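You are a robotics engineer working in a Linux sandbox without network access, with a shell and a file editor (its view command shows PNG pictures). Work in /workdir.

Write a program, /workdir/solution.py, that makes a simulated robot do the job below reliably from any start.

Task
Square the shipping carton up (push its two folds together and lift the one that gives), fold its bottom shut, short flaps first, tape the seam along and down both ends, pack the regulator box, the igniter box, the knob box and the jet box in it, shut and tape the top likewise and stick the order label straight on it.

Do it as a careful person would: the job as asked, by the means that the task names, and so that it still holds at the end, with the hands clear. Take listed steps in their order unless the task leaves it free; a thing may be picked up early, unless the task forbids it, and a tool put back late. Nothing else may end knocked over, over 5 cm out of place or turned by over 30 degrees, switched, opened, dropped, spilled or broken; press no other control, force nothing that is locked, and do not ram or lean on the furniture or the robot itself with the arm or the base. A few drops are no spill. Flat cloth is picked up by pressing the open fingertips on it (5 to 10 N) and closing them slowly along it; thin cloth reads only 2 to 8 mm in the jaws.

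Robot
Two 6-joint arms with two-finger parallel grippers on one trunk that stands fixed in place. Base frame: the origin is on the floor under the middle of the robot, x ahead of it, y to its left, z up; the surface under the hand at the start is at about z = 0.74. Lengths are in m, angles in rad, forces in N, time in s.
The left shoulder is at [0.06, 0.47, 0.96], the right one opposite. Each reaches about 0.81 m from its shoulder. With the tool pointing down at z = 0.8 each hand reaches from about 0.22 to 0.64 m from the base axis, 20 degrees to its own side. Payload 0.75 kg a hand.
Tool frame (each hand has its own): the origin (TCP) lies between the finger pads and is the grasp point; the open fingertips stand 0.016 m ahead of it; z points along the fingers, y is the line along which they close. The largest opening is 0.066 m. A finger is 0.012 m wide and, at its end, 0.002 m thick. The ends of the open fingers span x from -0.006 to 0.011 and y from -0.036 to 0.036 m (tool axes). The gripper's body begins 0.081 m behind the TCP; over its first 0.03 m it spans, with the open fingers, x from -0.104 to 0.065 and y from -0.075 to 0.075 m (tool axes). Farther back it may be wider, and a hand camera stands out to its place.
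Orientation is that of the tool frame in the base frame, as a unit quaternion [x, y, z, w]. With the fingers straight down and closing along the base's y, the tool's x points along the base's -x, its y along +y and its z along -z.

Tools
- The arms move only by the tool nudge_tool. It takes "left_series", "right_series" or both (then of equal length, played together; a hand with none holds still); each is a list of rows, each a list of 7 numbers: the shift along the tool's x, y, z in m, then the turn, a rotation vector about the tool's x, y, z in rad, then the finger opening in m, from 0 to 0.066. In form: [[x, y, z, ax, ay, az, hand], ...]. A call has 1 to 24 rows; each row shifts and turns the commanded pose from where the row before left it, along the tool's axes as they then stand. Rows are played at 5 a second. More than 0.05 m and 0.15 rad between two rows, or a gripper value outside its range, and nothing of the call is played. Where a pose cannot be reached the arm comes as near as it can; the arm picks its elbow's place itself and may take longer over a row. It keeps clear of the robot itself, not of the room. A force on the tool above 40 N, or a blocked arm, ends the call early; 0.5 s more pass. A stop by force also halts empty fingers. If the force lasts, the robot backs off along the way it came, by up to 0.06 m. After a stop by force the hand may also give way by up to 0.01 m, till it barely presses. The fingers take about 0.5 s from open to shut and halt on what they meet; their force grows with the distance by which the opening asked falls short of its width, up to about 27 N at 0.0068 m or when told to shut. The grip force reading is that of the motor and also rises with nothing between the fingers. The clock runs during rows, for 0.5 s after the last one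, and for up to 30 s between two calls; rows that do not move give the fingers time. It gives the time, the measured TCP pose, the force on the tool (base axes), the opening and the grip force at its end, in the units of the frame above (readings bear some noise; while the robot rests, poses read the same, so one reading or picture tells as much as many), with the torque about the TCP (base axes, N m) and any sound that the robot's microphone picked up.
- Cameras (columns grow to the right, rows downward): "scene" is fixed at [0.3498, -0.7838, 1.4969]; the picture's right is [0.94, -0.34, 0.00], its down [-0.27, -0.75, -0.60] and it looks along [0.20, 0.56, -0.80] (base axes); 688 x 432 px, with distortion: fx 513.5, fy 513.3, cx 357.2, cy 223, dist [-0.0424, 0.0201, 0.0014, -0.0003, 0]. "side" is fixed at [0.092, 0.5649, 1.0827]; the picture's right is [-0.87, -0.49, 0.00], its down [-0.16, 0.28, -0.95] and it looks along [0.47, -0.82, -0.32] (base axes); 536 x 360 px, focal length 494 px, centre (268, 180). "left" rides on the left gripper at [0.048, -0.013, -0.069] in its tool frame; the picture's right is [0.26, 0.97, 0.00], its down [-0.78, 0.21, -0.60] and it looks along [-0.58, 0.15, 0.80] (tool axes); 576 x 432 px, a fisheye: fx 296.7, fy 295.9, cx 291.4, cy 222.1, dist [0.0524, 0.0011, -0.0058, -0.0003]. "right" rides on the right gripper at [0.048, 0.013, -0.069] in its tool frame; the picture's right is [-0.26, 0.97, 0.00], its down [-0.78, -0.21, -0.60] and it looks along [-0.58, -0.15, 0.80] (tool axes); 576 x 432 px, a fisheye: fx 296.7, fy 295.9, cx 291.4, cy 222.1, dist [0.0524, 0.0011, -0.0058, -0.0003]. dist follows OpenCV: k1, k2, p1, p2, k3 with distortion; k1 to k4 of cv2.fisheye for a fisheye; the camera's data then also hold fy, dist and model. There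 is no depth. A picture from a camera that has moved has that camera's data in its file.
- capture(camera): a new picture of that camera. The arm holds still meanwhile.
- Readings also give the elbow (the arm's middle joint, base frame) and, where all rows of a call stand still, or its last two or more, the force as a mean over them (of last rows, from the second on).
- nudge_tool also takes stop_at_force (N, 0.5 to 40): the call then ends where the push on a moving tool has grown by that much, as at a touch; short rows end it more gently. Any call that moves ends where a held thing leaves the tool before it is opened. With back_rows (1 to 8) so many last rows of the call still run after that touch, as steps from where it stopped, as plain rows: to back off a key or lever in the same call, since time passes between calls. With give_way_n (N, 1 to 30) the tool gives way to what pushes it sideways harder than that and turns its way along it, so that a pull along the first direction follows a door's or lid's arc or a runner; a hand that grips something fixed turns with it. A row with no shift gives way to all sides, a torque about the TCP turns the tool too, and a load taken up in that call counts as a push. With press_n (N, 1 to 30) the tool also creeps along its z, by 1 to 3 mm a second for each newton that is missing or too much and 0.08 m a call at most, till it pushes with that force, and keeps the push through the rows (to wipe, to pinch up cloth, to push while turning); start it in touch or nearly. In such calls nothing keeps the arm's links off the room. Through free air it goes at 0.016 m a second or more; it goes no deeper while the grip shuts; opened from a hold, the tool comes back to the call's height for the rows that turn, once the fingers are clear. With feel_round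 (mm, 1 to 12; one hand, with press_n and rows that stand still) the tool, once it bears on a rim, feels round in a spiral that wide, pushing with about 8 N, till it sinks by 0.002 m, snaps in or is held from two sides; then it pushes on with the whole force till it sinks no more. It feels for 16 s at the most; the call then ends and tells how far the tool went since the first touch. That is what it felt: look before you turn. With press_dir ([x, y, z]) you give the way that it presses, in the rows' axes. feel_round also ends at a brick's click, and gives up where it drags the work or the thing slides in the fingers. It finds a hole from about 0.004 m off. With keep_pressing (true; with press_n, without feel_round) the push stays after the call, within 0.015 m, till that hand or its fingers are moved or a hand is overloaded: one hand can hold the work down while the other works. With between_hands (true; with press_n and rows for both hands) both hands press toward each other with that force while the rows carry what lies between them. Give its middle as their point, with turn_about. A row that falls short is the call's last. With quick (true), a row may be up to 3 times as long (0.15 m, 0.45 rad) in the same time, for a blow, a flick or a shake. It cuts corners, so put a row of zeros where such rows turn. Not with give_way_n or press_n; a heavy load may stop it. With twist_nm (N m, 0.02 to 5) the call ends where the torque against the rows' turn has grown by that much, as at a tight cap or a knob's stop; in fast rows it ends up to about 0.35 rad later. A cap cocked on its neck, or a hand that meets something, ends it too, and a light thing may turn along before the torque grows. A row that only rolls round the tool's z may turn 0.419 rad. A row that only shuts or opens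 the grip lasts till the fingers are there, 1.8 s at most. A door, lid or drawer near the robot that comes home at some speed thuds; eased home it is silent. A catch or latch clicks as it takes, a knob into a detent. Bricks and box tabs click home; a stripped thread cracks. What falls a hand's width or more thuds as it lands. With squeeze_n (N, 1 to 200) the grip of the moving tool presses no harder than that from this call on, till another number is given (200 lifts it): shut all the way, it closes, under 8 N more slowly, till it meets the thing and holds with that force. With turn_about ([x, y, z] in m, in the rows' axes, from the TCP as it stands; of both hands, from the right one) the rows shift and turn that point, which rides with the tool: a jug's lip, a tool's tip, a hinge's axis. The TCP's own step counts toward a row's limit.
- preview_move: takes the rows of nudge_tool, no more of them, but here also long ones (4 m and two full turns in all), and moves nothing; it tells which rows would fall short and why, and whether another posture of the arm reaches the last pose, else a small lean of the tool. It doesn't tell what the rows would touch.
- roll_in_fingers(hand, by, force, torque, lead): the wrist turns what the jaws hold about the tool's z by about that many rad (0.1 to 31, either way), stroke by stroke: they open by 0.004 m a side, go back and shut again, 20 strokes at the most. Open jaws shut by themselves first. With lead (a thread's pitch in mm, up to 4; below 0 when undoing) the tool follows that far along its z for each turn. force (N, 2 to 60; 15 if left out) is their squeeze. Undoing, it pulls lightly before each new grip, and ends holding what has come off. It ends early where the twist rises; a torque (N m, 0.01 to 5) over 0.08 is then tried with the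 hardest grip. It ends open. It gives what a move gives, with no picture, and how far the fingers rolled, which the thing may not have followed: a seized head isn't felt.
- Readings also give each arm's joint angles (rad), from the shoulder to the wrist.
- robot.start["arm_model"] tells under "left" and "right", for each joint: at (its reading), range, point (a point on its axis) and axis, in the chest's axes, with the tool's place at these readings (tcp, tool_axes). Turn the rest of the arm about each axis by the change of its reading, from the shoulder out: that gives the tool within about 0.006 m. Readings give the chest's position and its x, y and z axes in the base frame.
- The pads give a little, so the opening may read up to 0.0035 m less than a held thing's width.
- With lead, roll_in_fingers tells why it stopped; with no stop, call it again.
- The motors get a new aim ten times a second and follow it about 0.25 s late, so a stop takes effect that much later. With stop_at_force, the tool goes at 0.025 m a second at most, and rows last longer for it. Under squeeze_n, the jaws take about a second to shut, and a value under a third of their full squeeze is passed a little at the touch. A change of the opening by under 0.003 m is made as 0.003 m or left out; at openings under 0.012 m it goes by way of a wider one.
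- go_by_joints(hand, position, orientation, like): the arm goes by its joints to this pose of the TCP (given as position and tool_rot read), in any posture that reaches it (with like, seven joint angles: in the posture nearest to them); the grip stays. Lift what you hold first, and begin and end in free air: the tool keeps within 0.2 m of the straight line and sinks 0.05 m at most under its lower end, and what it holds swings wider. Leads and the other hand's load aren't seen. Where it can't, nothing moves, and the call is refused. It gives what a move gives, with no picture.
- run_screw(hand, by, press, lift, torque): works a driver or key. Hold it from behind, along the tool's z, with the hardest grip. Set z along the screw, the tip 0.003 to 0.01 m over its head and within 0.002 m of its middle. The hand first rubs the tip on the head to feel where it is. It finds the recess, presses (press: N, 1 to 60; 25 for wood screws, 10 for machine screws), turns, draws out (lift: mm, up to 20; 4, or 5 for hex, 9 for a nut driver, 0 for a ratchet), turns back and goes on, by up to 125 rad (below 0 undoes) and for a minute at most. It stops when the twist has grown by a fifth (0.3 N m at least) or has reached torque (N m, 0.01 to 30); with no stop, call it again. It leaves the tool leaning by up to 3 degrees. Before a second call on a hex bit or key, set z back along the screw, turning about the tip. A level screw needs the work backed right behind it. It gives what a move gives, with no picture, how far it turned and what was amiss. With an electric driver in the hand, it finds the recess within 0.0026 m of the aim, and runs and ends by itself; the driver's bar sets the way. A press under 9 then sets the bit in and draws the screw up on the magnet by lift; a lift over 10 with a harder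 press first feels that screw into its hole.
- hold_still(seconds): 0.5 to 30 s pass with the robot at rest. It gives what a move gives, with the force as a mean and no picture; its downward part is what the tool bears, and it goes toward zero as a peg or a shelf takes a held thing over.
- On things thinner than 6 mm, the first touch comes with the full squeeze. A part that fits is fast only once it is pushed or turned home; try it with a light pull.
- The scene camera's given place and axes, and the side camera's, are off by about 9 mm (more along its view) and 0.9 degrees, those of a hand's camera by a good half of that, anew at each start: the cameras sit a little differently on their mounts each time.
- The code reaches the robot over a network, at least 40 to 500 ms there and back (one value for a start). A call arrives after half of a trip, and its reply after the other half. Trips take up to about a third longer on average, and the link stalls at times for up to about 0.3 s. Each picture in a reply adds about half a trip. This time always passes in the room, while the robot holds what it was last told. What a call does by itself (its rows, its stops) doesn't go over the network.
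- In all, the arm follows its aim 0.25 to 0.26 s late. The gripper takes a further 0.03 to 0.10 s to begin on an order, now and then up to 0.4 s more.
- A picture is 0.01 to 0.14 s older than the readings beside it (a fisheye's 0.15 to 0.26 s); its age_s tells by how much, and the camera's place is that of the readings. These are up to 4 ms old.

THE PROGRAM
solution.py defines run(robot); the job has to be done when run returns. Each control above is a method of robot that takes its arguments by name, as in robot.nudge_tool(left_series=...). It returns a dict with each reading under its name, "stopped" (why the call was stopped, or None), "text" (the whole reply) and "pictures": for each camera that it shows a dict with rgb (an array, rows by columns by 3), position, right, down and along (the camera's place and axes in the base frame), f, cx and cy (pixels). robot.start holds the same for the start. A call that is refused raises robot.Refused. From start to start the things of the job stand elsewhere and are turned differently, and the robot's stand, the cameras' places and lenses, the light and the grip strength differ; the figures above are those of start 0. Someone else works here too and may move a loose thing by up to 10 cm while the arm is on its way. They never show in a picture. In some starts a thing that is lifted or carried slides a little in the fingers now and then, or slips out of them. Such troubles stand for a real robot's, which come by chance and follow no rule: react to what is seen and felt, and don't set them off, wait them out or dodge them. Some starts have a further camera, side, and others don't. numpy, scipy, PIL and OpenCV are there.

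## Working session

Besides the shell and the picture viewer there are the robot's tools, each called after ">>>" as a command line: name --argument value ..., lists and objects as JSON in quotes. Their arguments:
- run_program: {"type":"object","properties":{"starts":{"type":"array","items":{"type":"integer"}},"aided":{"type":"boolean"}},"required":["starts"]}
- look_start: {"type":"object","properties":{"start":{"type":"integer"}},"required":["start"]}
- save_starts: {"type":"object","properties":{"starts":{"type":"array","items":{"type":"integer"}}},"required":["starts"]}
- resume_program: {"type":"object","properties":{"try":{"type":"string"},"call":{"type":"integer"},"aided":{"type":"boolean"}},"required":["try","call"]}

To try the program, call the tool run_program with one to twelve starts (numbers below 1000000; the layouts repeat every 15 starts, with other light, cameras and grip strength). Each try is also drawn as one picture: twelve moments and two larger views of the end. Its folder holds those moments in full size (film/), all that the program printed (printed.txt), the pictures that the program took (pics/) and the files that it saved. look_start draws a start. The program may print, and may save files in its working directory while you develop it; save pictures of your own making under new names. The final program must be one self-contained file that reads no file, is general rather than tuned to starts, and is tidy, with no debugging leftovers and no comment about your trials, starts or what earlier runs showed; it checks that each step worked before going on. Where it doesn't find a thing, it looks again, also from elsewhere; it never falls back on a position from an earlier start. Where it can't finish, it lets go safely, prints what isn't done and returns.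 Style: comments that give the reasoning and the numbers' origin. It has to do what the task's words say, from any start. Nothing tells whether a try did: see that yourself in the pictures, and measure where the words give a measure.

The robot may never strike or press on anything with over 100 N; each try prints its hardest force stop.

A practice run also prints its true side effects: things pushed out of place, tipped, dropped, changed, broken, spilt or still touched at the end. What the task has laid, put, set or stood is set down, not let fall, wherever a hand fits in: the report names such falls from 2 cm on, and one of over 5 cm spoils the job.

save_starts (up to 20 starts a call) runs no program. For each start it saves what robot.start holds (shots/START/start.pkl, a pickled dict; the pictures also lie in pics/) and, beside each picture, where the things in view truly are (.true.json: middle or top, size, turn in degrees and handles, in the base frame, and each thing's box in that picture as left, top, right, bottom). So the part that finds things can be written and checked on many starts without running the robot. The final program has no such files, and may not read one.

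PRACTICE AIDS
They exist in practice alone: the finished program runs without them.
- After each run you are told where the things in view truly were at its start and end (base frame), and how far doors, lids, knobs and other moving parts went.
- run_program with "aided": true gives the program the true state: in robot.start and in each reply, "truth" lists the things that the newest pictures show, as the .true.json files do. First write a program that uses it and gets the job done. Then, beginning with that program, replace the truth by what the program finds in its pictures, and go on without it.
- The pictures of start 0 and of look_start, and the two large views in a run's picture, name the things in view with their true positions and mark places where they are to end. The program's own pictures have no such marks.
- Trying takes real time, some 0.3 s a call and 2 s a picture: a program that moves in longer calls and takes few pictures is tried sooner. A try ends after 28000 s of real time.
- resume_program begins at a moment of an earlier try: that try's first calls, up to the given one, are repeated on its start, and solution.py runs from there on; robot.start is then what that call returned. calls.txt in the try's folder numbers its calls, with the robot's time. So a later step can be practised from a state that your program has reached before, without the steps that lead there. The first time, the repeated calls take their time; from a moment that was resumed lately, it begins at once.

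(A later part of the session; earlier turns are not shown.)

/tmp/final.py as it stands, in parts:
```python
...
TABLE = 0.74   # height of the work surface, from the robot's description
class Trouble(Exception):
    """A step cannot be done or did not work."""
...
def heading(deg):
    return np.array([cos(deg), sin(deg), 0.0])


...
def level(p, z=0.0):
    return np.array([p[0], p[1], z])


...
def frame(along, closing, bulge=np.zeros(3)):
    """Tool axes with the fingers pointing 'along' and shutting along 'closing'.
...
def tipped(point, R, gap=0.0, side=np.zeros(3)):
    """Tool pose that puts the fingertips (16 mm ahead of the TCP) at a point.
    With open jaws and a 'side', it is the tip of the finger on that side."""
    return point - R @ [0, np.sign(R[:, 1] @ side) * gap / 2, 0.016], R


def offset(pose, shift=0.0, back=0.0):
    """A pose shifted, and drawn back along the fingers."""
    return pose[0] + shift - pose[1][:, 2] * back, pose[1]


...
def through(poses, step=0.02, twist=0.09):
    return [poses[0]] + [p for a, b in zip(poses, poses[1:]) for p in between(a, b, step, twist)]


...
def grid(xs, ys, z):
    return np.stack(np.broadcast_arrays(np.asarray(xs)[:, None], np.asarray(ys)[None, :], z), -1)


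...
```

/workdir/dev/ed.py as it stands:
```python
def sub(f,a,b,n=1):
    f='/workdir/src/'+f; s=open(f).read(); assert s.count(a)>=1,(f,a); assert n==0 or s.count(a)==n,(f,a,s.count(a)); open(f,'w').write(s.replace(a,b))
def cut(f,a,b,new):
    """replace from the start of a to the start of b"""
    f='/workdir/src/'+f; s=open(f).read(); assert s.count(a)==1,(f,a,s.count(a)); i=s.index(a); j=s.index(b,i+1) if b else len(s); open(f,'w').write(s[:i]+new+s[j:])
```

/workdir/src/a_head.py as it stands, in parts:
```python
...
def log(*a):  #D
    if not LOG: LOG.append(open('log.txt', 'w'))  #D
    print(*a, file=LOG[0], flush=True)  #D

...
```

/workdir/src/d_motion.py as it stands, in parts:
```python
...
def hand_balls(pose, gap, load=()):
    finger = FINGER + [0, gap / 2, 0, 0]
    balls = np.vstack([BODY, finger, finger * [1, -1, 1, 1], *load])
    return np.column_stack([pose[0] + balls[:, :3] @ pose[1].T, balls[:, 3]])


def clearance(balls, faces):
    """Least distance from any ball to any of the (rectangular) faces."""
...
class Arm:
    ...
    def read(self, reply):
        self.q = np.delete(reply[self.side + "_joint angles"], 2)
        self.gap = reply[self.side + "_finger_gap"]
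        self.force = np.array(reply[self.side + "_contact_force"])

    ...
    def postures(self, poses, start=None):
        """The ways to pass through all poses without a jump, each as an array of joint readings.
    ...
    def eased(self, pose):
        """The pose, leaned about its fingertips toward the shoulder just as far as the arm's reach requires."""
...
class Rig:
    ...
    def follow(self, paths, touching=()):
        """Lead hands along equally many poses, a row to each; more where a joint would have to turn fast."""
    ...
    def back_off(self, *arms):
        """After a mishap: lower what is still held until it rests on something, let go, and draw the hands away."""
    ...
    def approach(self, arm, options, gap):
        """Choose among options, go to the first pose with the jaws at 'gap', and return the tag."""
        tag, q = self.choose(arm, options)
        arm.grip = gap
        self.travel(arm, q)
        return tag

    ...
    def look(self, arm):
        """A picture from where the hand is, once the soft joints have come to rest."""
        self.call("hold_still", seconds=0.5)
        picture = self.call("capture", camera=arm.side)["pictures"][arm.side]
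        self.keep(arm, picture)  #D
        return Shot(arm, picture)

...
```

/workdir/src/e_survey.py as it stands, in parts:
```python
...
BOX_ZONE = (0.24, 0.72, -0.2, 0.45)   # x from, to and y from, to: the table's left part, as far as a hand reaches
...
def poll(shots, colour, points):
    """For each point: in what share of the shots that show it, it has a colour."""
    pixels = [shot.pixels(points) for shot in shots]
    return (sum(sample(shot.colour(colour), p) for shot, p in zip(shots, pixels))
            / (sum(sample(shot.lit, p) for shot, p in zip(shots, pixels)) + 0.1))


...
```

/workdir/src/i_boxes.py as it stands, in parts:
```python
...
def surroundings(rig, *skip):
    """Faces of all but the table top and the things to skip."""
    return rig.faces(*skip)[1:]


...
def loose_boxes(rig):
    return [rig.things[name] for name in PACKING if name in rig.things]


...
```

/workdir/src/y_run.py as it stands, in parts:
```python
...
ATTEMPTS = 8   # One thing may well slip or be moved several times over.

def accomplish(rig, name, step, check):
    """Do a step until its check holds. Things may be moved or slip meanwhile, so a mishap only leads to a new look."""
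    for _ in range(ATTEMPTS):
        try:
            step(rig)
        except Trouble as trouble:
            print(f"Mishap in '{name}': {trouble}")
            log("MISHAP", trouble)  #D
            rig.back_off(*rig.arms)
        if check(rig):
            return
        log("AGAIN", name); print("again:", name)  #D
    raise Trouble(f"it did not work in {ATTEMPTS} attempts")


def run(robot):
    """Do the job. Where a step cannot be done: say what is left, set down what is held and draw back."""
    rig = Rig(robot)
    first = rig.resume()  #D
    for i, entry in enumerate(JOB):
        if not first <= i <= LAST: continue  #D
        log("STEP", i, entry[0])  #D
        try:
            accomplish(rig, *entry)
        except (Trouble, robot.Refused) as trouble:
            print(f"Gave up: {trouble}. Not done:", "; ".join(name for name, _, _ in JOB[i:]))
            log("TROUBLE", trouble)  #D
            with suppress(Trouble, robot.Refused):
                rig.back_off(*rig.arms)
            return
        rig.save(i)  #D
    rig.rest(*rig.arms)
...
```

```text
truly, at the start (base frame, m): shipping carton middle [0.404, -0.049, 0.742], turned -91.0 degrees; regulator box middle [0.357, 0.283, 0.759], turned -21.0 degrees; shipping carton inside top [0.36, -0.048, 0.828], turned -91.0 degrees; igniter box middle [0.485, 0.325, 0.755], turned 178.0 degrees; knob box middle [0.428, 0.171, 0.759], turned 69.0 degrees; jet box middle [0.328, 0.143, 0.753], turned 31.0 degrees; order label middle [0.567, 0.304, 0.815], turned -99.0 degrees; shipping carton left bottom flap middle [0.315, -0.011, 0.749], turned to 0.0 degrees (shut 90.0, open 0.0); shipping carton front bottom flap middle [0.311, -0.046, 0.742], turned to 0.0 degrees (shut 90.0, open 0.0); shipping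 carton left wall middle [0.405, -0.013, 0.749], turned to 2.0 degrees (shut 90.0, open 0.0); label feeder middle [0.592, 0.3, 0.777], turned -99.0 degrees; shipping carton back bottom flap middle [0.307, -0.216, 0.752], turned to 0.0 degrees (shut 90.0, open 0.0); shipping carton back wall middle [0.4, -0.218, 0.752], turned to 178.0 degrees (shut 90.0, open 0.0); shipping carton left top flap middle [0.495, -0.016, 0.749], turned to 0.0 degrees (shut 90.0, open 0.0); shipping carton front top flap middle [0.498, -0.051, 0.742], turned to 0.0 degrees (shut 90.0, open 0.0); rack post middle [0.489, 0.543, 0.806], turned -90.0 degrees
truly, at the end (base frame, m): shipping carton middle [0.468, -0.01, 0.792], turned -44.0 degrees; regulator box middle [0.457, -0.113, 0.766], turned 47.0 degrees; shipping carton inside top [0.408, -0.072, 0.748], turned -44.0 degrees; igniter box middle [0.455, -0.116, 0.8], turned -134.0 degrees; knob box middle [0.4, -0.068, 0.764], turned -133.0 degrees; jet box middle [0.405, -0.07, 0.796], turned -43.0 degrees; order label middle [0.436, -0.041, 0.845], turned -134.0 degrees
truly, parts that move: shipping carton left bottom flap turns from 90 (shut) to 0 (open) degrees: 0 at the start, 0 to 158.9 on the way, 89.7 at the end; shipping carton front bottom flap turns from 90 (shut) to 0 (open) degrees: 0 at the start, -2.5 to 90.3 on the way, 90 at the end; shipping carton left wall turns from 90 (shut) to 0 (open) degrees: 2 at the start, 2 to 135 on the way, 88.1 at the end; shipping carton back bottom flap turns from 90 (shut) to 0 (open) degrees: 0 at the start, -0.4 to 90.3 on the way, 90 at the end; shipping carton back wall turns from 90 (shut) to 0 (open) degrees: 178 at the start, 45 to 178 on the way, 91.9 at the end; shipping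 carton left top flap turns from 90 (shut) to 0 (open) degrees: 0 at the start, 0 to 161.2 on the way, 90.1 at the end; shipping carton front top flap turns from 90 (shut) to 0 (open) degrees: 0 at the start, -54.2 to 90.3 on the way, 90.3 at the end; shipping carton back top flap turns from 90 (shut) to 0 (open) degrees: 0 at the start, -48.2 to 90.3 on the way, 89.8 at the end

start 1022: the program ran to its end; ended at 1577 s after 647 calls; force stops 0; side effects: none; picture: runs/117_start1022/film.png
truly, at the start (base frame, m): shipping carton middle [0.454, -0.184, 0.742], turned -90.0 degrees; regulator box middle [0.328, 0.07, 0.759], turned 77.0 degrees; shipping carton inside top [0.409, -0.184, 0.828], turned -90.0 degrees; igniter box middle [0.388, 0.163, 0.755], turned 3.0 degrees; knob box middle [0.499, -0.021, 0.759], turned -141.0 degrees; jet box middle [0.477, 0.196, 0.753], turned -156.0 degrees; order label middle [0.574, 0.092, 0.815], turned -90.0 degrees; shipping carton left bottom flap middle [0.364, -0.148, 0.749], turned to 0.0 degrees (shut 90.0, open 0.0); shipping carton front bottom flap middle [0.36, -0.184, 0.742], turned to 0.0 degrees (shut 90.0, open 0.0); shipping carton back bottom flap middle [0.36, -0.353, 0.752], turned to 0.0 degrees (shut 90.0, open 0.0); shipping carton left wall middle [0.454, -0.148, 0.749], turned to 2.0 degrees (shut 90.0, open 0.0); shipping carton back wall middle [0.454, -0.353, 0.752], turned to 178.0 degrees (shut 90.0, open 0.0); shipping carton right bottom flap middle [0.364, -0.389, 0.745], turned to -0.0 degrees (shut 90.0, open 0.0); shipping carton right wall middle [0.454, -0.389, 0.745], turned to 2.0 degrees (shut 90.0, open 0.0); label feeder middle [0.6, 0.091, 0.777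], turned -90.0 degrees; shipping carton left top flap middle [0.544, -0.148, 0.749], turned to 0.0 degrees (shut 90.0, open 0.0)
truly, at the end (base frame, m): shipping carton middle [0.453, -0.003, 0.792], turned -42.0 degrees; regulator box middle [0.446, -0.11, 0.766], turned -133.0 degrees; shipping carton inside top [0.395, -0.067, 0.748], turned -42.0 degrees; igniter box middle [0.444, -0.11, 0.8], turned -132.0 degrees; knob box middle [0.387, -0.061, 0.764], turned -133.0 degrees; jet box middle [0.389, -0.066, 0.796], turned -42.0 degrees; order label middle [0.426, -0.033, 0.845], turned -133.0 degrees
truly, parts that move: shipping carton left bottom flap turns from 90 (shut) to 0 (open) degrees: 0 at the start, 0 to 159 on the way, 89.7 at the end; shipping carton front bottom flap turns from 90 (shut) to 0 (open) degrees: 0 at the start, -2.5 to 90.5 on the way, 90 at the end; shipping carton back bottom flap turns from 90 (shut) to 0 (open) degrees: 0 at the start, -1.6 to 90.4 on the way, 90 at the end; shipping carton left wall turns from 90 (shut) to 0 (open) degrees: 2 at the start, 2 to 135 on the way, 88.3 at the end; shipping carton back wall turns from 90 (shut) to 0 (open) degrees: 178 at the start, 45 to 178 on the way, 91.7 at the end; shipping carton right bottom flap turns from 90 (shut) to 0 (open) degrees: -0 at the start, -0 to 160.7 on the way, 89.7 at the end; shipping carton right wall turns from 90 (shut) to 0 (open) degrees: 2 at the start, 2 to 135 on the way, 88.3 at the end; shipping carton left top flap turns from 90 (shut) to 0 (open) degrees: 0 at the start, 0 to 152.7 on the way, 90 at the end

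start 1024: the program ran to its end; ended at 1356 s after 591 calls; force stops 0; side effects: none; picture: runs/117_start1024/film.png
truly, at the start (base frame, m): shipping carton middle [0.504, -0.134, 0.742], turned -90.0 degrees; regulator box middle [0.425, 0.059, 0.759], turned 41.0 degrees; shipping carton inside top [0.459, -0.134, 0.828], turned -90.0 degrees; igniter box middle [0.354, 0.223, 0.755], turned -17.0 degrees; knob box middle [0.532, 0.149, 0.759], turned 177.0 degrees; jet box middle [0.513, 0.256, 0.753], turned 31.0 degrees; order label middle [0.624, 0.142, 0.815], turned -90.0 degrees; shipping carton left bottom flap middle [0.414, -0.098, 0.749], turned to 0.0 degrees (shut 90.0, open 0.0); shipping carton front bottom flap middle [0.41, -0.134, 0.742], turned to 0.0 degrees (shut 90.0, open 0.0); shipping carton left wall middle [0.504, -0.098, 0.749], turned to 2.0 degrees (shut 90.0, open 0.0); shipping carton back bottom flap middle [0.41, -0.303, 0.752], turned to 0.0 degrees (shut 90.0, open 0.0); shipping carton right bottom flap middle [0.414, -0.339, 0.745], turned to -0.0 degrees (shut 90.0, open 0.0); shipping carton back wall middle [0.504, -0.303, 0.752], turned to 178.0 degrees (shut 90.0, open 0.0); shipping carton left top flap middle [0.594, -0.098, 0.749], turned to 0.0 degrees (shut 90.0, open 0.0); short burner tube middle [0.44, 0.624, 0.749], turned -90.0 degrees; shipping carton front top flap middle [0.598, -0.134, 0.742], turned to 0.0 degrees (shut 90.0, open 0.0)
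truly, at the end (base frame, m): shipping carton middle [0.455, -0.006, 0.792], turned -44.0 degrees; regulator box middle [0.444, -0.114, 0.766], turned -134.0 degrees; shipping carton inside top [0.396, -0.069, 0.748], turned -44.0 degrees; igniter box middle [0.442, -0.113, 0.8], turned 46.0 degrees; knob box middle [0.388, -0.065, 0.764], turned 137.0 degrees; jet box middle [0.393, -0.067, 0.796], turned -44.0 degrees; order label middle [0.425, -0.036, 0.845], turned -134.0 degrees; rack post middle [0.539, 0.493, 0.806], turned -90.0 degrees; brass thumb nut middle [0.354, 0.493, 0.761], turned -90.0 degrees; rack post middle [0.539, 0.443, 0.806], turned -90.0 degrees; brass thumb nut middle [0.41, 0.493, 0.761], turned -90.0 degrees; brass thumb nut middle [0.466, 0.493, 0.761], turned -90.0 degrees
truly, parts that move: shipping carton left bottom flap turns from 90 (shut) to 0 (open) degrees: 0 at the start, 0 to 152.1 on the way, 89.7 at the end; shipping carton front bottom flap turns from 90 (shut) to 0 (open) degrees: 0 at the start, -2.6 to 90.3 on the way, 90 at the end; shipping carton left wall turns from 90 (shut) to 0 (open) degrees: 2 at the start, 2 to 135 on the way, 88.1 at the end; shipping carton back bottom flap turns from 90 (shut) to 0 (open) degrees: 0 at the start, -2.5 to 90.3 on the way, 90 at the end; shipping carton right bottom flap turns from 90 (shut) to 0 (open) degrees: -0 at the start, -0 to 163.7 on the way, 89.7 at the end; shipping carton back wall turns from 90 (shut) to 0 (open) degrees: 178 at the start, 45 to 178 on the way, 91.9 at the end; shipping carton left top flap turns from 90 (shut) to 0 (open) degrees: 0 at the start, 0 to 156 on the way, 90 at the end; shipping carton front top flap turns from 90 (shut) to 0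 (open) degrees: 0 at the start, -54.2 to 90.3 on the way, 90.3 at the end
```

View /workdir/runs/117_start1018/film.png

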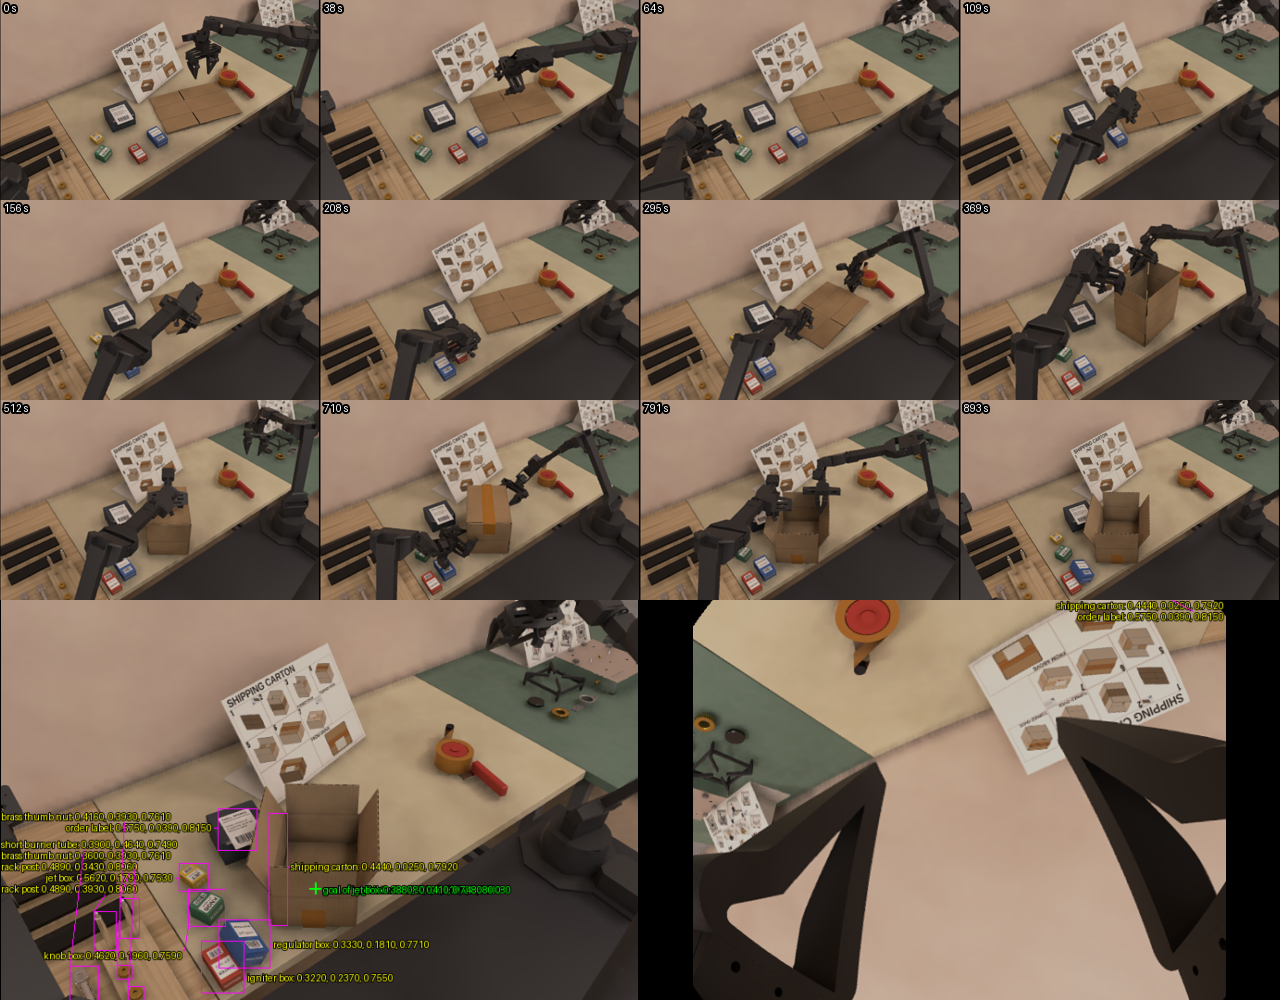

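```bash
cd /workdir; cp solution.py dev/final_117.py; tail -75 runs/117_start1018/calls.txt | cut -c1-170; ls runs/117_start1018/pics | grep png | tail -14
```

```text
338 761.2 s nudge_tool
339 762.7 s nudge_tool
340 764.4 s nudge_tool
341 766.1 s nudge_tool
342 767.2 s hold_still
343 767.4 s capture
344 771.2 s nudge_tool
345 772.4 s hold_still
346 772.5 s capture
347 775.5 s nudge_tool
348 779.0 s nudge_tool
349 780.7 s nudge_tool
350 781.7 s nudge_tool
351 786.6 s nudge_tool
352 790.5 s nudge_tool
353 792.2 s nudge_tool
354 794.3 s nudge_tool
355 795.5 s hold_still
356 795.7 s capture
357 799.3 s nudge_tool
358 800.5 s hold_still
359 800.7 s capture
360 805.1 s nudge_tool
361 809.4 s nudge_tool
362 810.6 s hold_still
363 810.7 s capture
364 812.5 s nudge_tool
365 814.8 s nudge_tool
366 816.3 s nudge_tool
367 817.5 s hold_still
368 817.6 s capture
369 820.9 s nudge_tool
370 823.4 s nudge_tool
371 824.9 s nudge_tool
372 826.1 s nudge_tool
373 827.4 s nudge_tool
374 829.5 s nudge_tool
375 830.8 s nudge_tool
376 831.9 s nudge_tool
377 834.1 s nudge_tool
378 835.1 s nudge_tool
379 838.5 s nudge_tool
380 840.0 s nudge_tool
381 843.8 s nudge_tool
382 845.0 s hold_still
383 845.1 s capture
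384 848.3 s nudge_tool
385 849.5 s hold_still
386 849.7 s capture
387 852.8 s nudge_tool
388 854.0 s hold_still
389 854.2 s capture
390 855.8 s nudge_tool
391 857.0 s hold_still
392 857.1 s capture
393 859.8 s nudge_tool
394 861.0 s hold_still
395 861.2 s capture
396 864.0 s nudge_tool
397 865.2 s hold_still
398 865.4 s capture
399 869.5 s nudge_tool
400 870.7 s hold_still
401 870.9 s capture
402 874.9 s nudge_tool
403 876.1 s hold_still
404 876.3 s capture
405 879.6 s nudge_tool
406 881.1 s nudge_tool
407 882.4 s nudge_tool
408 883.5 s nudge_tool
409 885.6 s nudge_tool
410 886.7 s nudge_tool
411 890.0 s nudge_tool
412 893.1 s nudge_tool
392_left.png
395_right.png
406_left.png
409_right.png
413_left.png
418_left.png
434_left.png
437_right.png
440_left.png
443_left.png
446_left.png
449_left.png
452_left.png
455_left.png
```

```bash
cd /workdir; cat src/i_boxes.py
```

```text
# ---------------------------------------------------------------- the boxes

# Two stacks on the seam's line, clear of the left short flap's swing (which comes within 0.04 of the middle).
# For each box: its place along the seam, the box below, and whether it lies across the seam.
PACKING = {"regulator box": (-0.065, None, 0), "igniter box": (-0.066, "regulator box", 0),
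           "knob box": (0.014, None, 0), "jet box": (0.008, "knob box", 1)}


def box_grip(box, course, tilt, slide=0.0):
    """A grip on a box's upper 20 mm, as a tool pose in the box's own axes.
    The hand leans by 'tilt' toward its bulky side."""
    a = heading(course)
    point = Z * max(box.size[2] - 0.02, 0.01) + a * slide
    return tipped(point, frame(-Z * cos(tilt) - a * sin(tilt), left_of(a), a))


def breadth(box, closing):
    """How far apart the fingers, 12 mm wide, meet a box when they shut along a direction in its axes."""
    side = np.abs(closing[:2]).argmax()
    return (box.size[side] + 0.012 * abs(closing[1 - side])) / abs(closing[side])


def box_grips(box, skews=(0,)):
    """All grips that leave 5 mm of the jaws' opening to spare, the plainest first."""
    tilts, slides = (0, 15, -15, 30, -30, 45, -45, -53), (0, 0.022, -0.022)
    grips = [(abs(tilt) / 60 + abs(slide) * 20 + abs(skew) / 10, box_grip(box, 90 * quarter + skew, tilt, slide))
             for quarter, skew, tilt, slide in product(range(4), skews, tilts, slides)
             if abs(slide) < box.size[quarter % 2] / 2 - 0.015]
    return [grip for _, grip in sorted(grips, key=lambda g: g[0]) if breadth(box, grip[1][:, 1]) < 0.061]


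def holding(grip, pose, z=TABLE):
    """The hand's pose while it holds a box at a pose."""
    return level(pose, z) + turn(Z, pose[2]) @ grip[0], turn(Z, pose[2]) @ grip[1]


def way_to(grip, pose):
    """The hand's way down to a box on the table. It runs along the fingers, and so also under the label."""
    end = holding(grip, pose)
    return [offset(end, Z * 0.015, 0.085), offset(end, Z * 0.015), end]


def usable(arm, way, faces, least=0.008):
    """Whether the open hand can follow a way, with its wrist bent forward, and keeps clear of some faces."""
    return (arm.reaches(through(way, 0.03))
            and all(clearance(hand_balls(pose, OPEN), faces) > least for pose in through(way, 0.025)))


def surroundings(rig, *skip):
    """Faces of all but the table top and the things to skip."""
    return rig.faces(*skip)[1:]


def packing_ways(rig, box, carton):
    """Grips for packing a box, each with the hand's way down into the carton, the roomiest first.
    The jaws shut across the seam, for the hand is narrow enough only that way."""
    along, below, across = PACKING[box.name]
    z = TABLE + 2 * CARD + ({**rig.things, **rig.packed}[below].size[2] if below else 0)
    found = []
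    for half_turn, lean in product((0, 180), range(5, 41, 5)):
        grip = box_grip(box, 90 * across, lean * cos(half_turn))
        end = holding(grip, [*carton.at(along)[:2], carton.pose[2] + half_turn - 90 * across], z)
        # The way begins 25 mm above the tips of the flaps, nearer to the middle of the opening.
        way = [offset(end, level(-0.35 * along * carton.t, 0.955 - z)), offset(end, Z * 0.03), end]
        if rig.left.reaches(way):
            room = min(clearance(hand_balls(pose, OPEN)[:len(BODY)], carton.faces()) for pose in through(way))
            found.append((room, grip, way))
    found.sort(key=lambda entry: -entry[0])
    return [(grip, way) for room, grip, way in found if room > min(0.01, found[0][0] - 0.001)]


def slide_in_hand(rig, arm, grip):
    """How far the held box lies from where the grip should have it, along the pads; None if it does not show there."""
    shot, axes = rig.look(arm), arm.pose[1] @ grip[1].T
    box, middle, along = copy.copy(arm.held), arm.pose[0] - axes @ grip[0], unit(left_of(arm.pose[1][:, 1]))
    box.z, slides = middle[2], np.arange(-0.024, 0.025, 0.002)
    pairs = [shot.straddle(box, 0.003, np.append((middle + along * s)[:2], bearing(axes[:, 0]))) for s in slides]
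    for _ in range(2):
        # The edges that run along the pads fit at any slide, so a small one is preferred.
        scores = np.array([shot.contrast(box, points[None])[0] for points in pairs]) - 5 * np.abs(slides)
        log("   in hand", box.name, round(slides[scores.argmax()] * 1000), scores.max().round(2))  #D
        if scores.max() > 0.12:
            return along * slides[scores.argmax()]
        shot.brighten(0.5)   # The hand's own shadow takes up to 40 % of the light.
    return None


def take_box(rig, arm, box, grip):
    rig.approach(arm, [(0, way_to(grip, box.pose), None)], OPEN)
    confirm(rig, arm, box)
    # The widest box leaves 5 mm on each side. A finger that lands on its top would tip it over as the jaws shut.
    for aside in (0, 0.004, -0.004):
        way = [offset(pose, pose[1][:, 1] * aside) for pose in way_to(grip, box.pose)]
        rig.go({arm: offset(way[1], back=0.018)}, exact=True)
        rig.follow({arm: through([arm.aim] + way[1:], 0.006)})
        if arm.pose[0][2] < way[2][0][2] + 0.008:
            break
        rig.shift({arm: Z * 0.02})
    else:
        raise Trouble(f"the fingers do not get round the {box.name}")
    closing, ends = grip[1][:, 1], (box.size[0] - box.size[1]) / 2
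    rig.grasp(arm, box, box.size[np.abs(closing).argmax()] - 0.006, breadth(box, closing) + 0.004,
              [[*(grip[1].T @ ([x, 0, box.size[2] / 2] - grip[0])), 0.033] for x in (-ends, ends)])
    slide = slide_in_hand(rig, arm, grip)
    if slide is None or np.linalg.norm(slide) > 0.011:   # It may have been moved since the last look.
        raise Trouble(f"the {box.name} sits askew in the fingers")
    rig.follow({arm: through(way[::-1], 0.012)})


def put_box(rig, arm, grip, way):
    """Set the held box down at the end of a way, allowing for how it has slid in the fingers, and withdraw."""
    rig.approach(arm, [(0, way, None)], 0)
    rig.go({arm: way[0]}, exact=True)
    slide = slide_in_hand(rig, arm, grip)
    if slide is not None and np.linalg.norm(slide) > 0.005:   # Less is within the error of the measurement.
        way = way[:1] + [offset(pose, -slide) for pose in way[1:]]
    rig.go({arm: way[1]}, 0.012, exact=True)
    rig.go({arm: offset(way[2], -Z * 0.002)}, 0.004, [arm])
    rig.state(arm.held.name)  #D
    rig.release(arm, arm.gap + 0.016)
    rig.follow({arm: through(way[::-1], 0.012)})


def bring_box(rig, arm, box, grip, way):
    """Take a box to the end of a way. If that fails with the box in hand, it is put back where it lay."""
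    rig.rest(rig.other(arm))
    take_box(rig, arm, box, grip)
    try:
        put_box(rig, arm, grip, way)
    finally:
        if arm.held:
            put_box(rig, arm, grip, way_to(grip, box.pose))


def packable(rig, box, pose, ways, faces, least=0.005):
    """Of the packing ways, one whose grip the left hand can take on a box at a pose: that pose
    (a box looks alike from several sides), the grip and the way. None if there is none."""
    for (grip, way), spin in product(ways, range(0, 360, box.symmetry)):
        if usable(rig.left, way_to(grip, pose + [0, 0, spin]), faces, least):
            return pose + [0, 0, spin], grip, way
    return None


def new_place(rig, arm, box, near, good, away=0.0):
    """A move (arm, box, grip, pose) to the free spot nearest to 'near' that is good(box, pose)
    and at least 'away' from the present one. None if there is none."""
    faces = surroundings(rig, box)
    # The balls are larger than the fingers, so a box that is hemmed in may still be taken where they just touch.
    # At the end of its reach the hand has to lean straight away from its shoulder, however the box is turned.
    for least, skews in product((0.005, 0.001, -0.003), ((0,), (15, -15, 30, -30))):
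        grips = [grip for grip in box_grips(box, skews) if usable(arm, way_to(grip, box.pose), faces, least)]
        if grips:
            break
    xs, ys = np.arange(rig.front + 0.03, 0.63, 0.015), np.arange(-0.03, rig.edge - 0.02, 0.015)
    spots = np.array(list(product(xs, ys, range(0, 180, 30))))
    for pose in sorted(spots, key=lambda p: np.linalg.norm(p[:2] - near[:2])) if grips else ():
        foot = box.rim(pose)[0, :, ::3].reshape(-1, 3)
        on_table = foot[:, 0].min() > rig.front + 0.005 and foot[:, 1].max() < rig.edge - 0.005
        if (on_table and np.linalg.norm((pose - box.pose)[:2]) >= away
                and clearance(np.pad(foot + Z * 0.01, ((0, 0), (0, 1))), faces) > 0.016 and good(box, pose)):
            for grip, spin in product(grips, range(0, 360, box.symmetry)):
                if usable(arm, way_to(grip, pose + [0, 0, spin]), faces):
                    return arm, box, grip, pose + [0, 0, spin]
    return None


def move_box(rig, arm, box, grip, pose):
    log("park", box.name, arm.side, box.pose, "->", pose)  #D
    bring_box(rig, arm, box, grip, way_to(grip, pose))
    box.pose = pose
    confirm(rig, arm, box)


def loose_boxes(rig):
    return [rig.things[name] for name in PACKING if name in rig.things]


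def review_boxes(rig):
    """Bring the boxes on the table up to date. One that has slipped may lie on another side.
    Their sides are much alike, so that is believed only if half an outline more (30 points) fits."""
    middle = np.mean([box.centre for box in loose_boxes(rig)], axis=0)
    shots = [rig.view(rig.left, middle + [-0.06, 0.05, 0.33], middle)]
    for box in loose_boxes(rig):
        was = box.pose.copy()
        if locate(shots, box) and np.linalg.norm((box.pose - was)[:2]) < 0.006 and refine(shots, box)[0] > 0.7:
            continue
        guesses, views = [Box(box.name, up) for up in range(3)], list(shots)
        for eye in ([-0.16, -0.02, 0.26], [-0.02, 0.16, 0.26], [0, 0, 0.4]):
            views.append(rig.view(rig.left, box.centre + eye, box.centre))
            merits = [merit(find(views, guess, BOX_ZONE)) - 30 * (guess.size != box.size) for guess in guesses]
            log("   sides", box.name, np.round(merits))  #D
            if max(merits) > 0:
                rig.things[box.name] = guesses[np.argmax(merits)]
                break
        else:
            raise Trouble(f"the {box.name} is not to be seen")


def arrangement(rig, boxes, carton, keep_out):
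    """Moves after which the boxes lie clear of some balls and can be packed in their order.
    Where the table is crowded, the nearest spots may lead to a dead end; then others are drawn by lot."""
    ways = {box: packing_ways(rig, box, carton) for box in boxes}
    start, lots = [box.pose for box in boxes], np.random.default_rng(0)

    def ready(box, pose, margin):
        faces = np.concatenate([surroundings(rig, rig.things["carton"], *boxes[:boxes.index(box) + 1]), carton.solid()])
        return (clearance(keep_out, box.faces(pose)) > margin
                and packable(rig, box, pose, ways[box], faces, 0.005 + margin))

    def safe(box, pose):   # A box is set down up to 5 mm and 3 degrees amiss.
        return all(ready(box, pose + [0, 0, miss], 0.005) for miss in (0, -3, 3))

    def handy(box, pose):
        return usable(rig.left, way_to(box_grip(box, 0, 15), pose), surroundings(rig, box), 0.015)

    def moves(waiting, scatter):
        def near(box):
            return box.pose[:2] + lots.normal(0, scatter, 2)

        for box in waiting:
            yield new_place(rig, rig.left, box, near(box), safe)
        for box in waiting:   # What the left hand can hardly get at, the right one passes over.
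            if not any(handy(box, box.pose + [0, 0, spin]) for spin in range(0, 360, box.symmetry)):
                yield new_place(rig, rig.right, box, box.pose, handy)
        for box in boxes:   # A box that is well placed may still be in another's way.
            if box not in waiting:
                yield new_place(rig, rig.left, box, near(box), safe, 0.06)

    for attempt in range(16):
        # The balls are larger than the fingers, so a box that is a hair too near may stay if nothing better is found.
        plan, margin = [], -0.006 * (attempt >= 4)
        for _ in range(8):
            order = lots.permutation(boxes) if attempt else boxes
            waiting = [box for box in order if not ready(box, box.pose, margin)]
            move = waiting and next(filter(None, moves(waiting, 0.1 * (attempt > 0))), None)
            if not move:
                break
            plan.append(move)
            move[1].pose = move[3]
        for box, pose in zip(boxes, start):
            box.pose = pose
        log("arrangement", attempt, len(plan), len(waiting))  #D
        if not waiting:
            return plan
    raise Trouble("the boxes cannot be laid ready")


def clearing_moves(rig):
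    """Moves for the boxes that lie where the carton (0.15 from middle to corner) or the hands will go."""
    place = squaring_place(rig)
    lean = squaring_lean(rig, place)
    rims = [flat_carton(pose).rim()[..., ::2, :] for pose in np.linspace(rig.things["carton"].pose, place, 4)]
    keep_out = np.vstack([[[*level(centre, TABLE + 0.02), 0.165] for centre in (PIVOT, packing_spot(rig))],
                          np.pad(np.reshape(rims, (-1, 3)), ((0, 0), (0, 1)), constant_values=0.015),
                          hand_balls(stop_pose(place, lean, 30, OPEN), OPEN) + [0, 0, 0, 0.012],
                          hand_balls(stop_pose(place, lean, 52, 0), 0) + [0, 0, 0, 0.012]])
    carton = Carton(True, packing_spot(rig), COURSE, 90, (-22, 0, -22, 0))
    return arrangement(rig, loose_boxes(rig), carton, keep_out)


def make_room(rig):
    for move in clearing_moves(rig):
        move_box(rig, *move)


def has_room(rig):
    review_boxes(rig)
    return not clearing_moves(rig)


def pack(rig, name):
    """Pack a box, by the grip that leaves the hand most room. Boxes that were moved meanwhile are first laid ready."""
    box, carton = rig.things[name], rig.things["carton"]
    for move in arrangement(rig, loose_boxes(rig), carton, np.zeros((1, 4))):
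        move_box(rig, *move)
    ways, faces = packing_ways(rig, box, carton), surroundings(rig, box)
    for least in (0.015, 0.008, 0.002, -0.002):
        how = packable(rig, box, box.pose, ways, faces, least)
        if how:
            box.pose, grip, way = how
            return bring_box(rig, rig.left, box, grip, way)
    raise Trouble(f"the {name} cannot be packed from where it lies")


def packed(rig, name):
    """Whether the box's colour shows inside the carton, on a fifth of the size of its top.
    Its labels take up to two thirds of that, and glare may hide the rest from one side."""
    box, (carton, _) = rig.things[name], examine(rig, rig.things["carton"])
    inside = grid(np.arange(-0.11, 0.11, 0.002), np.arange(-0.075, 0.075, 0.002), 0) @ carton.axes.T + carton.centre
    for eye in ((0.04, 0.01, 0.2), (0.1, -0.02, 0.24)):
        shot = rig.view(rig.left, carton.at(*eye), carton.centre)
        area = (sample(shot.colour(box.colour), shot.pixels(inside)) > 0.5).sum() * 0.002**2
        log("packed", name, round(area / (box.size[0] * box.size[1]), 2))  #D
        if area > 0.2 * box.size[0] * box.size[1]:
            rig.packed[name] = rig.things.pop(name)
            return True
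    review_boxes(rig)
    return False
```

```bash
cd /workdir; python3 - <<'EOF'
import cv2,numpy as np
ims=[cv2.resize(cv2.imread(f'runs/117_start1018/pics/{n}_left.png'),None,fx=.75,fy=.75,interpolation=cv2.INTER_AREA) for n in (413,418,446,449,452,455)]
cv2.imwrite('/tmp/m.png',np.vstack([np.hstack(ims[:3]),np.hstack(ims[3:])]))
EOF
```

```text
(no output)
```

View /tmp/m.png

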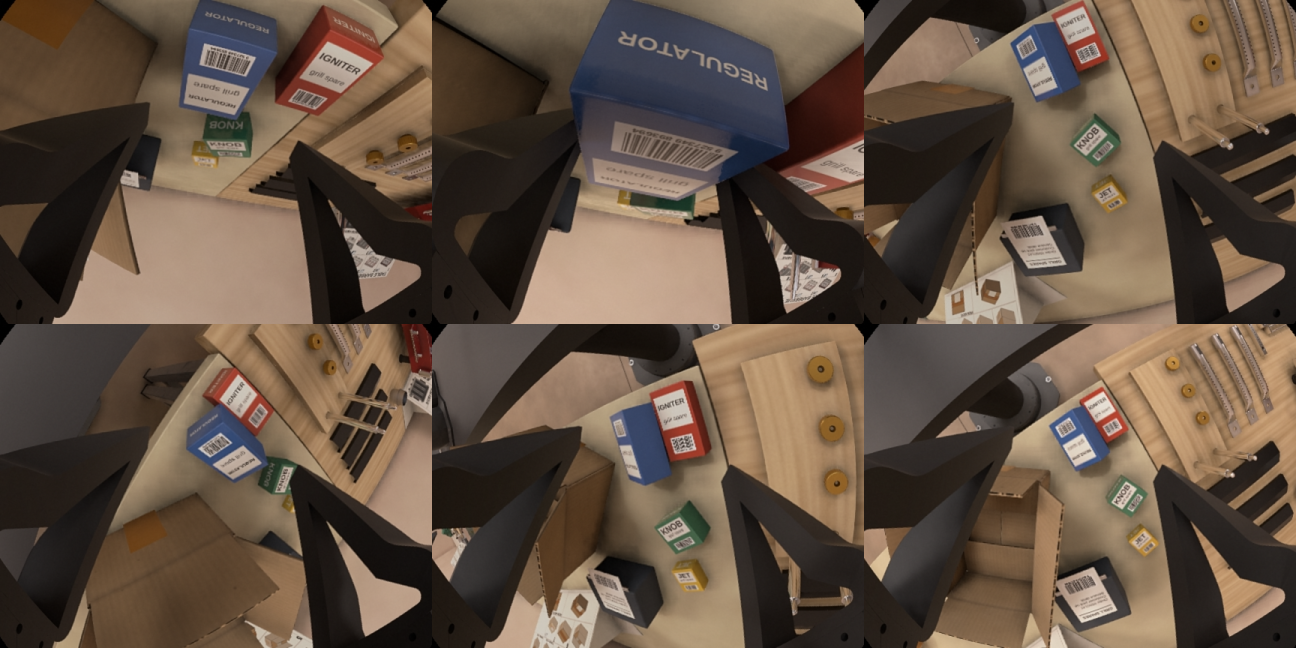

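```bash
cd /workdir; python3 - <<'EOF'
import glob,re,os
for f in sorted(glob.glob('runs/*/log.txt')):
    L=open(f).read().split('\n'); step=None
    for i,l in enumerate(L):
        if l.startswith('STEP'): step=int(l.split()[1])
        if 'MISHAP' in l and 'left the tool' in l and step in (1,10,11,12,13):
            pos=[x for x in L[max(0,i-12):i] if re.match(r'\d+ [lr] \[',x)]
            jaw=[k for k in range(max(0,i-14),i) if L[k].startswith('jaws')]
            nxt=[x.strip() for x in L[i:i+70] if 'sides' in x or ('locate' in x and 'box' in x and max(map(abs,map(float,re.findall(r'\[(.*?)\]',x)[2].split()[:2])))>5)][:3]
            print(f[5:-8],step,l[15:40],[re.search(r'\[.*?\]',p)[0] for p in pos[-2:]],len([x for x in L[jaw[-1]:i] if re.match(r'\d+ [lr] \[',x)]) if jaw else '-', [re.sub(r'\[[^\]]*\] \[[^\]]*\]','',n)[:60] for n in nxt])
EOF
```

```text
098_start6 1 in row 11 (left hand): th ['[0.344 0.096 0.764]', '[0.346 0.096 0.856]'] 1 ['locate regulator box  moved [ 5.475 -0.58   0.791]', 'locate igniter box  moved [ 5.09  12.808  2.92 ]', 'sides igniter box [  0.   0. 118.]']
100_start6 11 in row 8 (left hand): the ['[0.333 0.178 0.763]', '[0.308 0.182 0.814]'] 1 ['locate igniter box  moved [-13.482   3.659   1.608]', 'sides igniter box [  0.   0. 122.]']
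102_start6 11 in row 8 (left hand): the ['[0.334 0.18  0.765]', '[0.304 0.181 0.815]'] 1 ['locate igniter box  moved [-16.908   3.346  -0.589]', 'sides igniter box [  0.   0. 115.]']
103_start18 11 in row 7 (left hand): the ['[0.395 0.252 0.764]', '[0.405 0.271 0.807]'] 1 ['locate igniter box  moved [2.351 7.851 0.654]', 'sides igniter box [ 0.  0. 88.]', 'sides knob box [ 0.  0. 44.]']
103_start22 1 in row 10 (left hand): th ['[0.331 0.144 0.773]', '[0.335 0.142 0.857]'] 1 []
109_start22 11 in row 12 (left hand): th ['[0.342 0.293 0.765]', '[0.306 0.258 0.848]'] 1 ['locate igniter box  moved [-49.697 -36.788  -7.711]', 'sides igniter box [ 0.  0. 60.]']
109_start22 13 in row 8 (left hand): the ['[0.479 0.292 0.766]', '[0.485 0.305 0.828]'] 1 ['locate jet box  moved [ 3.145 11.447 -6.665]', 'sides jet box [ 0.  0. 89.]']
109_start25 1 in row 7 (left hand): the ['[0.344 0.166 0.87 ]', '[0.316 0.33  0.875]'] 2 ['sides regulator box [ 0.  0. 28.]', 'locate regulator box  moved [-9.379  0.359  5.839]']
109_start30 11 in row 9 (left hand): the ['[0.338 0.236 0.846]', '[0.497 0.213 0.989]'] 2 ['locate igniter box  moved [144.958  96.738  32.265]', 'sides igniter box [ 0.  0. 72.]']
109_start30 12 in row 8 (left hand): the ['[0.604 0.178 0.773]', '[0.595 0.188 0.83 ]'] 1 ['locate knob box  moved [-6.945  7.425  1.327]', 'sides knob box [ 47.  47. 102.]']
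109_start30 13 in row 11 (left hand): th ['[0.398 0.228 0.765]', '[0.419 0.227 0.854]'] 1 ['locate jet box  moved [17.513 -3.476  0.187]', 'sides jet box [ 0. 27. 89.]']
109_start30 13 in row 6 (left hand): the ['[0.414 0.223 0.766]', '[0.424 0.225 0.809]'] 1 ['locate jet box  moved [ 5.574 -0.033  0.52 ]']
110_start45 11 in row 11 (left hand): th ['[0.342 0.183 0.763]', '[0.339 0.229 0.839]'] 1 ['locate igniter box  moved [-7.415 37.289  3.877]', 'sides igniter box [ 0.  0. 78.]']
```

```bash
cd /workdir; cp -r src /tmp/src_117; python3 - <<'EOF'
exec(open('/workdir/dev/ed.py').read())
sub('i_boxes.py','''        raise Trouble(f"the {box.name} sits askew in the fingers")
    rig.follow({arm: through(way[::-1], 0.012)})
''','''        raise Trouble(f"the {box.name} sits askew in the fingers")
    # Raised straight up, it passes over no neighbour. From under the label or a flap it leaves along the fingers.
    upward, faces = through([way[2], offset(way[2], Z * 0.1)], 0.012), surroundings(rig, *loose_boxes(rig))
    hindered = any(clearance(hand_balls(pose, arm.gap, arm.load), faces) < 0.004 for pose in upward[2:])
    log("   lift", "slanted" if hindered or not arm.postures(upward, arm.aim_q) else "straight")  #D
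    rig.follow({arm: through(way[::-1], 0.012) if hindered or not arm.postures(upward, arm.aim_q) else upward})
''')
sub('i_boxes.py','''def review_boxes(rig):
''','''def shove(rig, box, shots):
    """A box that shows its colour but fits no outline has fallen onto something and leans there.
    The shut fingers shove it some 5 cm on, to where there is most room, so that it drops flat."""
    points = grid(np.arange(*BOX_ZONE[:2], 0.005), np.arange(*BOX_ZONE[2:], 0.005), TABLE + 0.03)
    votes = cv2.GaussianBlur(poll(shots, box.colour, points), (0, 0), 3)
    log("   blob", votes.max().round(2), points.reshape(-1, 3)[votes.argmax()])  #D
    if votes.max() < 0.2:
        raise Trouble(f"the {box.name} is not to be seen")
    spot, faces, options = points.reshape(-1, 3)[votes.argmax()], surroundings(rig, box), []
    # The fingers come down 2 cm beyond the end of the longest box: low, or just over a box that it may lean on.
    for course, height, roll in product(range(0, 360, 30), (0.015, 0.038, 0.046), range(0, 360, 90)):
        ahead = heading(course)
        start = rig.left.eased(tipped(level(spot - ahead * 0.065, TABLE + height), frame(-Z, heading(course + roll))))
        way, goal = [offset(start, Z * 0.08), start, offset(start, ahead * 0.085)], spot + ahead * 0.06
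        room = min(clearance(np.array([[*goal, 0]]), faces), goal[0] - rig.front, rig.edge - goal[1])
        if all(clearance(hand_balls(pose, 0), faces) > 0.001 for pose in through(way)):
            options.append((5 * height - 30 * room, way, way))
    way = rig.approach(rig.left, options, 0)
    rig.follow({rig.left: through(way, 0.006)}, [rig.left])
    log("SHOVE", way[1][0], way[2][0])  #D


def review_boxes(rig):
''')
sub('i_boxes.py','''        else:
            raise Trouble(f"the {box.name} is not to be seen")


def arrangement''','''        else:
            shove(rig, box, views)
            raise Trouble(f"the {box.name} did not lie flat")


def arrangement''')
cut('y_run.py','def accomplish(','def run(robot)','''def attempt(rig, name, action):
    """What an action returns, or None after a mishap, from which the hands draw back."""
    try:
        return action(rig)
    except Trouble as trouble:
        print(f"Mishap in '{name}': {trouble}")
        log("MISHAP", trouble)  #D
        rig.back_off(*rig.arms)
        return None


def accomplish(rig, name, step, check):
    """Do a step until its check holds. Things may be moved or slip meanwhile, so a mishap only leads to a new look."""
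    done = False
    for _ in range(ATTEMPTS):
        if done is not None:   # If the look itself went wrong, only that is repeated.
            attempt(rig, name, step)
        done = attempt(rig, name, check)
        if done:
            return
        log("AGAIN", name); print("again:", name)  #D
    raise Trouble(f"it did not work in {ATTEMPTS} attempts")


''')
EOF
sed -n 26,75p src/y_run.py; sed -n 318,345p src/h_tape.py; sed -n 58,80p src/j_label.py; grep -n -A12 "^def gun_at_home" src/*.py; dev/cfg None 10
```

```text
def attempt(rig, name, action):
    """What an action returns, or None after a mishap, from which the hands draw back."""
    try:
        return action(rig)
    except Trouble as trouble:
        print(f"Mishap in '{name}': {trouble}")
        log("MISHAP", trouble)  #D
        rig.back_off(*rig.arms)
        return None


def accomplish(rig, name, step, check):
    """Do a step until its check holds. Things may be moved or slip meanwhile, so a mishap only leads to a new look."""
    done = False
    for _ in range(ATTEMPTS):
        if done is not None:   # If the look itself went wrong, only that is repeated.
            attempt(rig, name, step)
        done = attempt(rig, name, check)
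        if done:
            return
        log("AGAIN", name); print("again:", name)  #D
    raise Trouble(f"it did not work in {ATTEMPTS} attempts")


def run(robot):
    """Do the job. Where a step cannot be done: say what is left, set down what is held and draw back."""
    rig = Rig(robot)
    first = rig.resume()  #D
    for i, entry in enumerate(JOB):
        if not first <= i <= LAST: continue  #D
        log("STEP", i, entry[0])  #D
        try:
            accomplish(rig, *entry)
        except (Trouble, robot.Refused) as trouble:
            print(f"Gave up: {trouble}. Not done:", "; ".join(name for name, _, _ in JOB[i:]))
            log("TROUBLE", trouble)  #D
            with suppress(Trouble, robot.Refused):
                rig.back_off(*rig.arms)
            return
        rig.save(i)  #D
    rig.rest(*rig.arms)
RESUME, LAST = None, 99  #D
    the card on both sides: bare card differs by under 0.02, tape in one shot or another by over 0.08."""
    # Three lines on the card to one side, three on the tape (which is 48 mm wide) and three to the other side.
    offsets = np.array([-0.054, -0.048, -0.042, -0.011, 0.006, 0.011, 0.042, 0.048, 0.054])
    unlike = []
    for shot in shots:
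        tone = sample(shot.tone, shot.pixels(line + offsets[:, None, None] * across))
        one, middle, other = tone[..., :2].reshape(3, 3, -1, 2).mean(1)
        unlike.append(np.linalg.norm([one - middle, other - middle], axis=-1).min(0) * (tone[..., 2].min(0) > -1.8))
    return (np.max(unlike, axis=0) > 0.045).mean()


def sealed(rig):
    """Whether one strip of tape is seen along the whole seam and 30 mm or more down both end walls."""
    carton = rig.things["carton"]
    carton, shots = examine(rig, carton.altered(slice(4, 8), 90), carton.altered(slice(4, 8), (50, 90, 50, 90)))
    shares = [tape_along(shots, np.linspace(carton.at(-0.116), carton.at(0.116)), carton.v)]
    for arm in rig.arms:
        shot = rig.view(arm, carton.at(0.27 * arm.sign, -0.02, 0.11), carton.at(0.1 * arm.sign))
        ends = [carton.at((HALF_LONG + CARD) * arm.sign, 0, up) for up in (-0.01, -0.03)]
        shares.append(tape_along([shot], np.linspace(*ends), carton.v))
    log("taped", np.round(shares, 2), rig.strip_whole)  #D
    return rig.strip_whole and min(shares) > 0.7
        way = [offset(right.aim, Z * 0.03), dab(along, across, 0.015, pressing), dab(along, across, -0.015, pressing)]
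        rig.follow({right: through([right.aim] + way, 0.008)}, [right])
    rig.shift({right: Z * 0.1})
    rig.state()  #D


def labelled(rig):
    """Whether the label lies on the carton's top. One that sticks over 5 degrees off straight can only be reported."""
    carton, _ = examine(rig, rig.things["carton"])
    stuck = Thing("label", "paper", label_shape, [*carton.at(0, 0.044)[:2], carton.pose[2]], carton.at()[2])
    eyes = stuck.centre + [[-0.06, 0.06, 0.22], [-0.12, -0.02, 0.24]]
    shots = (rig.view(rig.left, eye, stuck.centre) for eye in eyes)
    if not any(locate([shot], stuck) for shot in shots) or np.linalg.norm(stuck.centre - carton.at()) > 0.1:
        return False
    askew = abs(wrap(stuck.pose[2] - carton.pose[2], 180))
    log("askew", askew)  #D
    if askew > 5:
        print(f"Not done: the label is {askew:.0f} degrees off straight, and it cannot be lifted again.")
    return True


src/h_tape.py:166:def gun_at_home(rig):
src/h_tape.py-167-    """Whether the gun lies as it was found, well within the 5 cm and 30 degrees that the task allows."""
src/h_tape.py-168-    gun = find_gun(rig)
src/h_tape.py-169-    miss = gun.pose - rig.gun_home
src/h_tape.py-170-    log("gun home", miss)  #D
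src/h_tape.py-171-    return gun.roll == 0 and np.linalg.norm(miss[:2]) < 0.035 and abs(wrap(miss[2])) < 20
src/h_tape.py-172-
src/h_tape.py-173-
src/h_tape.py-174-def return_gun(rig):
src/h_tape.py-175-    if not gun_at_home(rig):
src/h_tape.py-176-        fetch_gun(rig)
src/h_tape.py-177-        stow_gun(rig)
src/h_tape.py-178-
```

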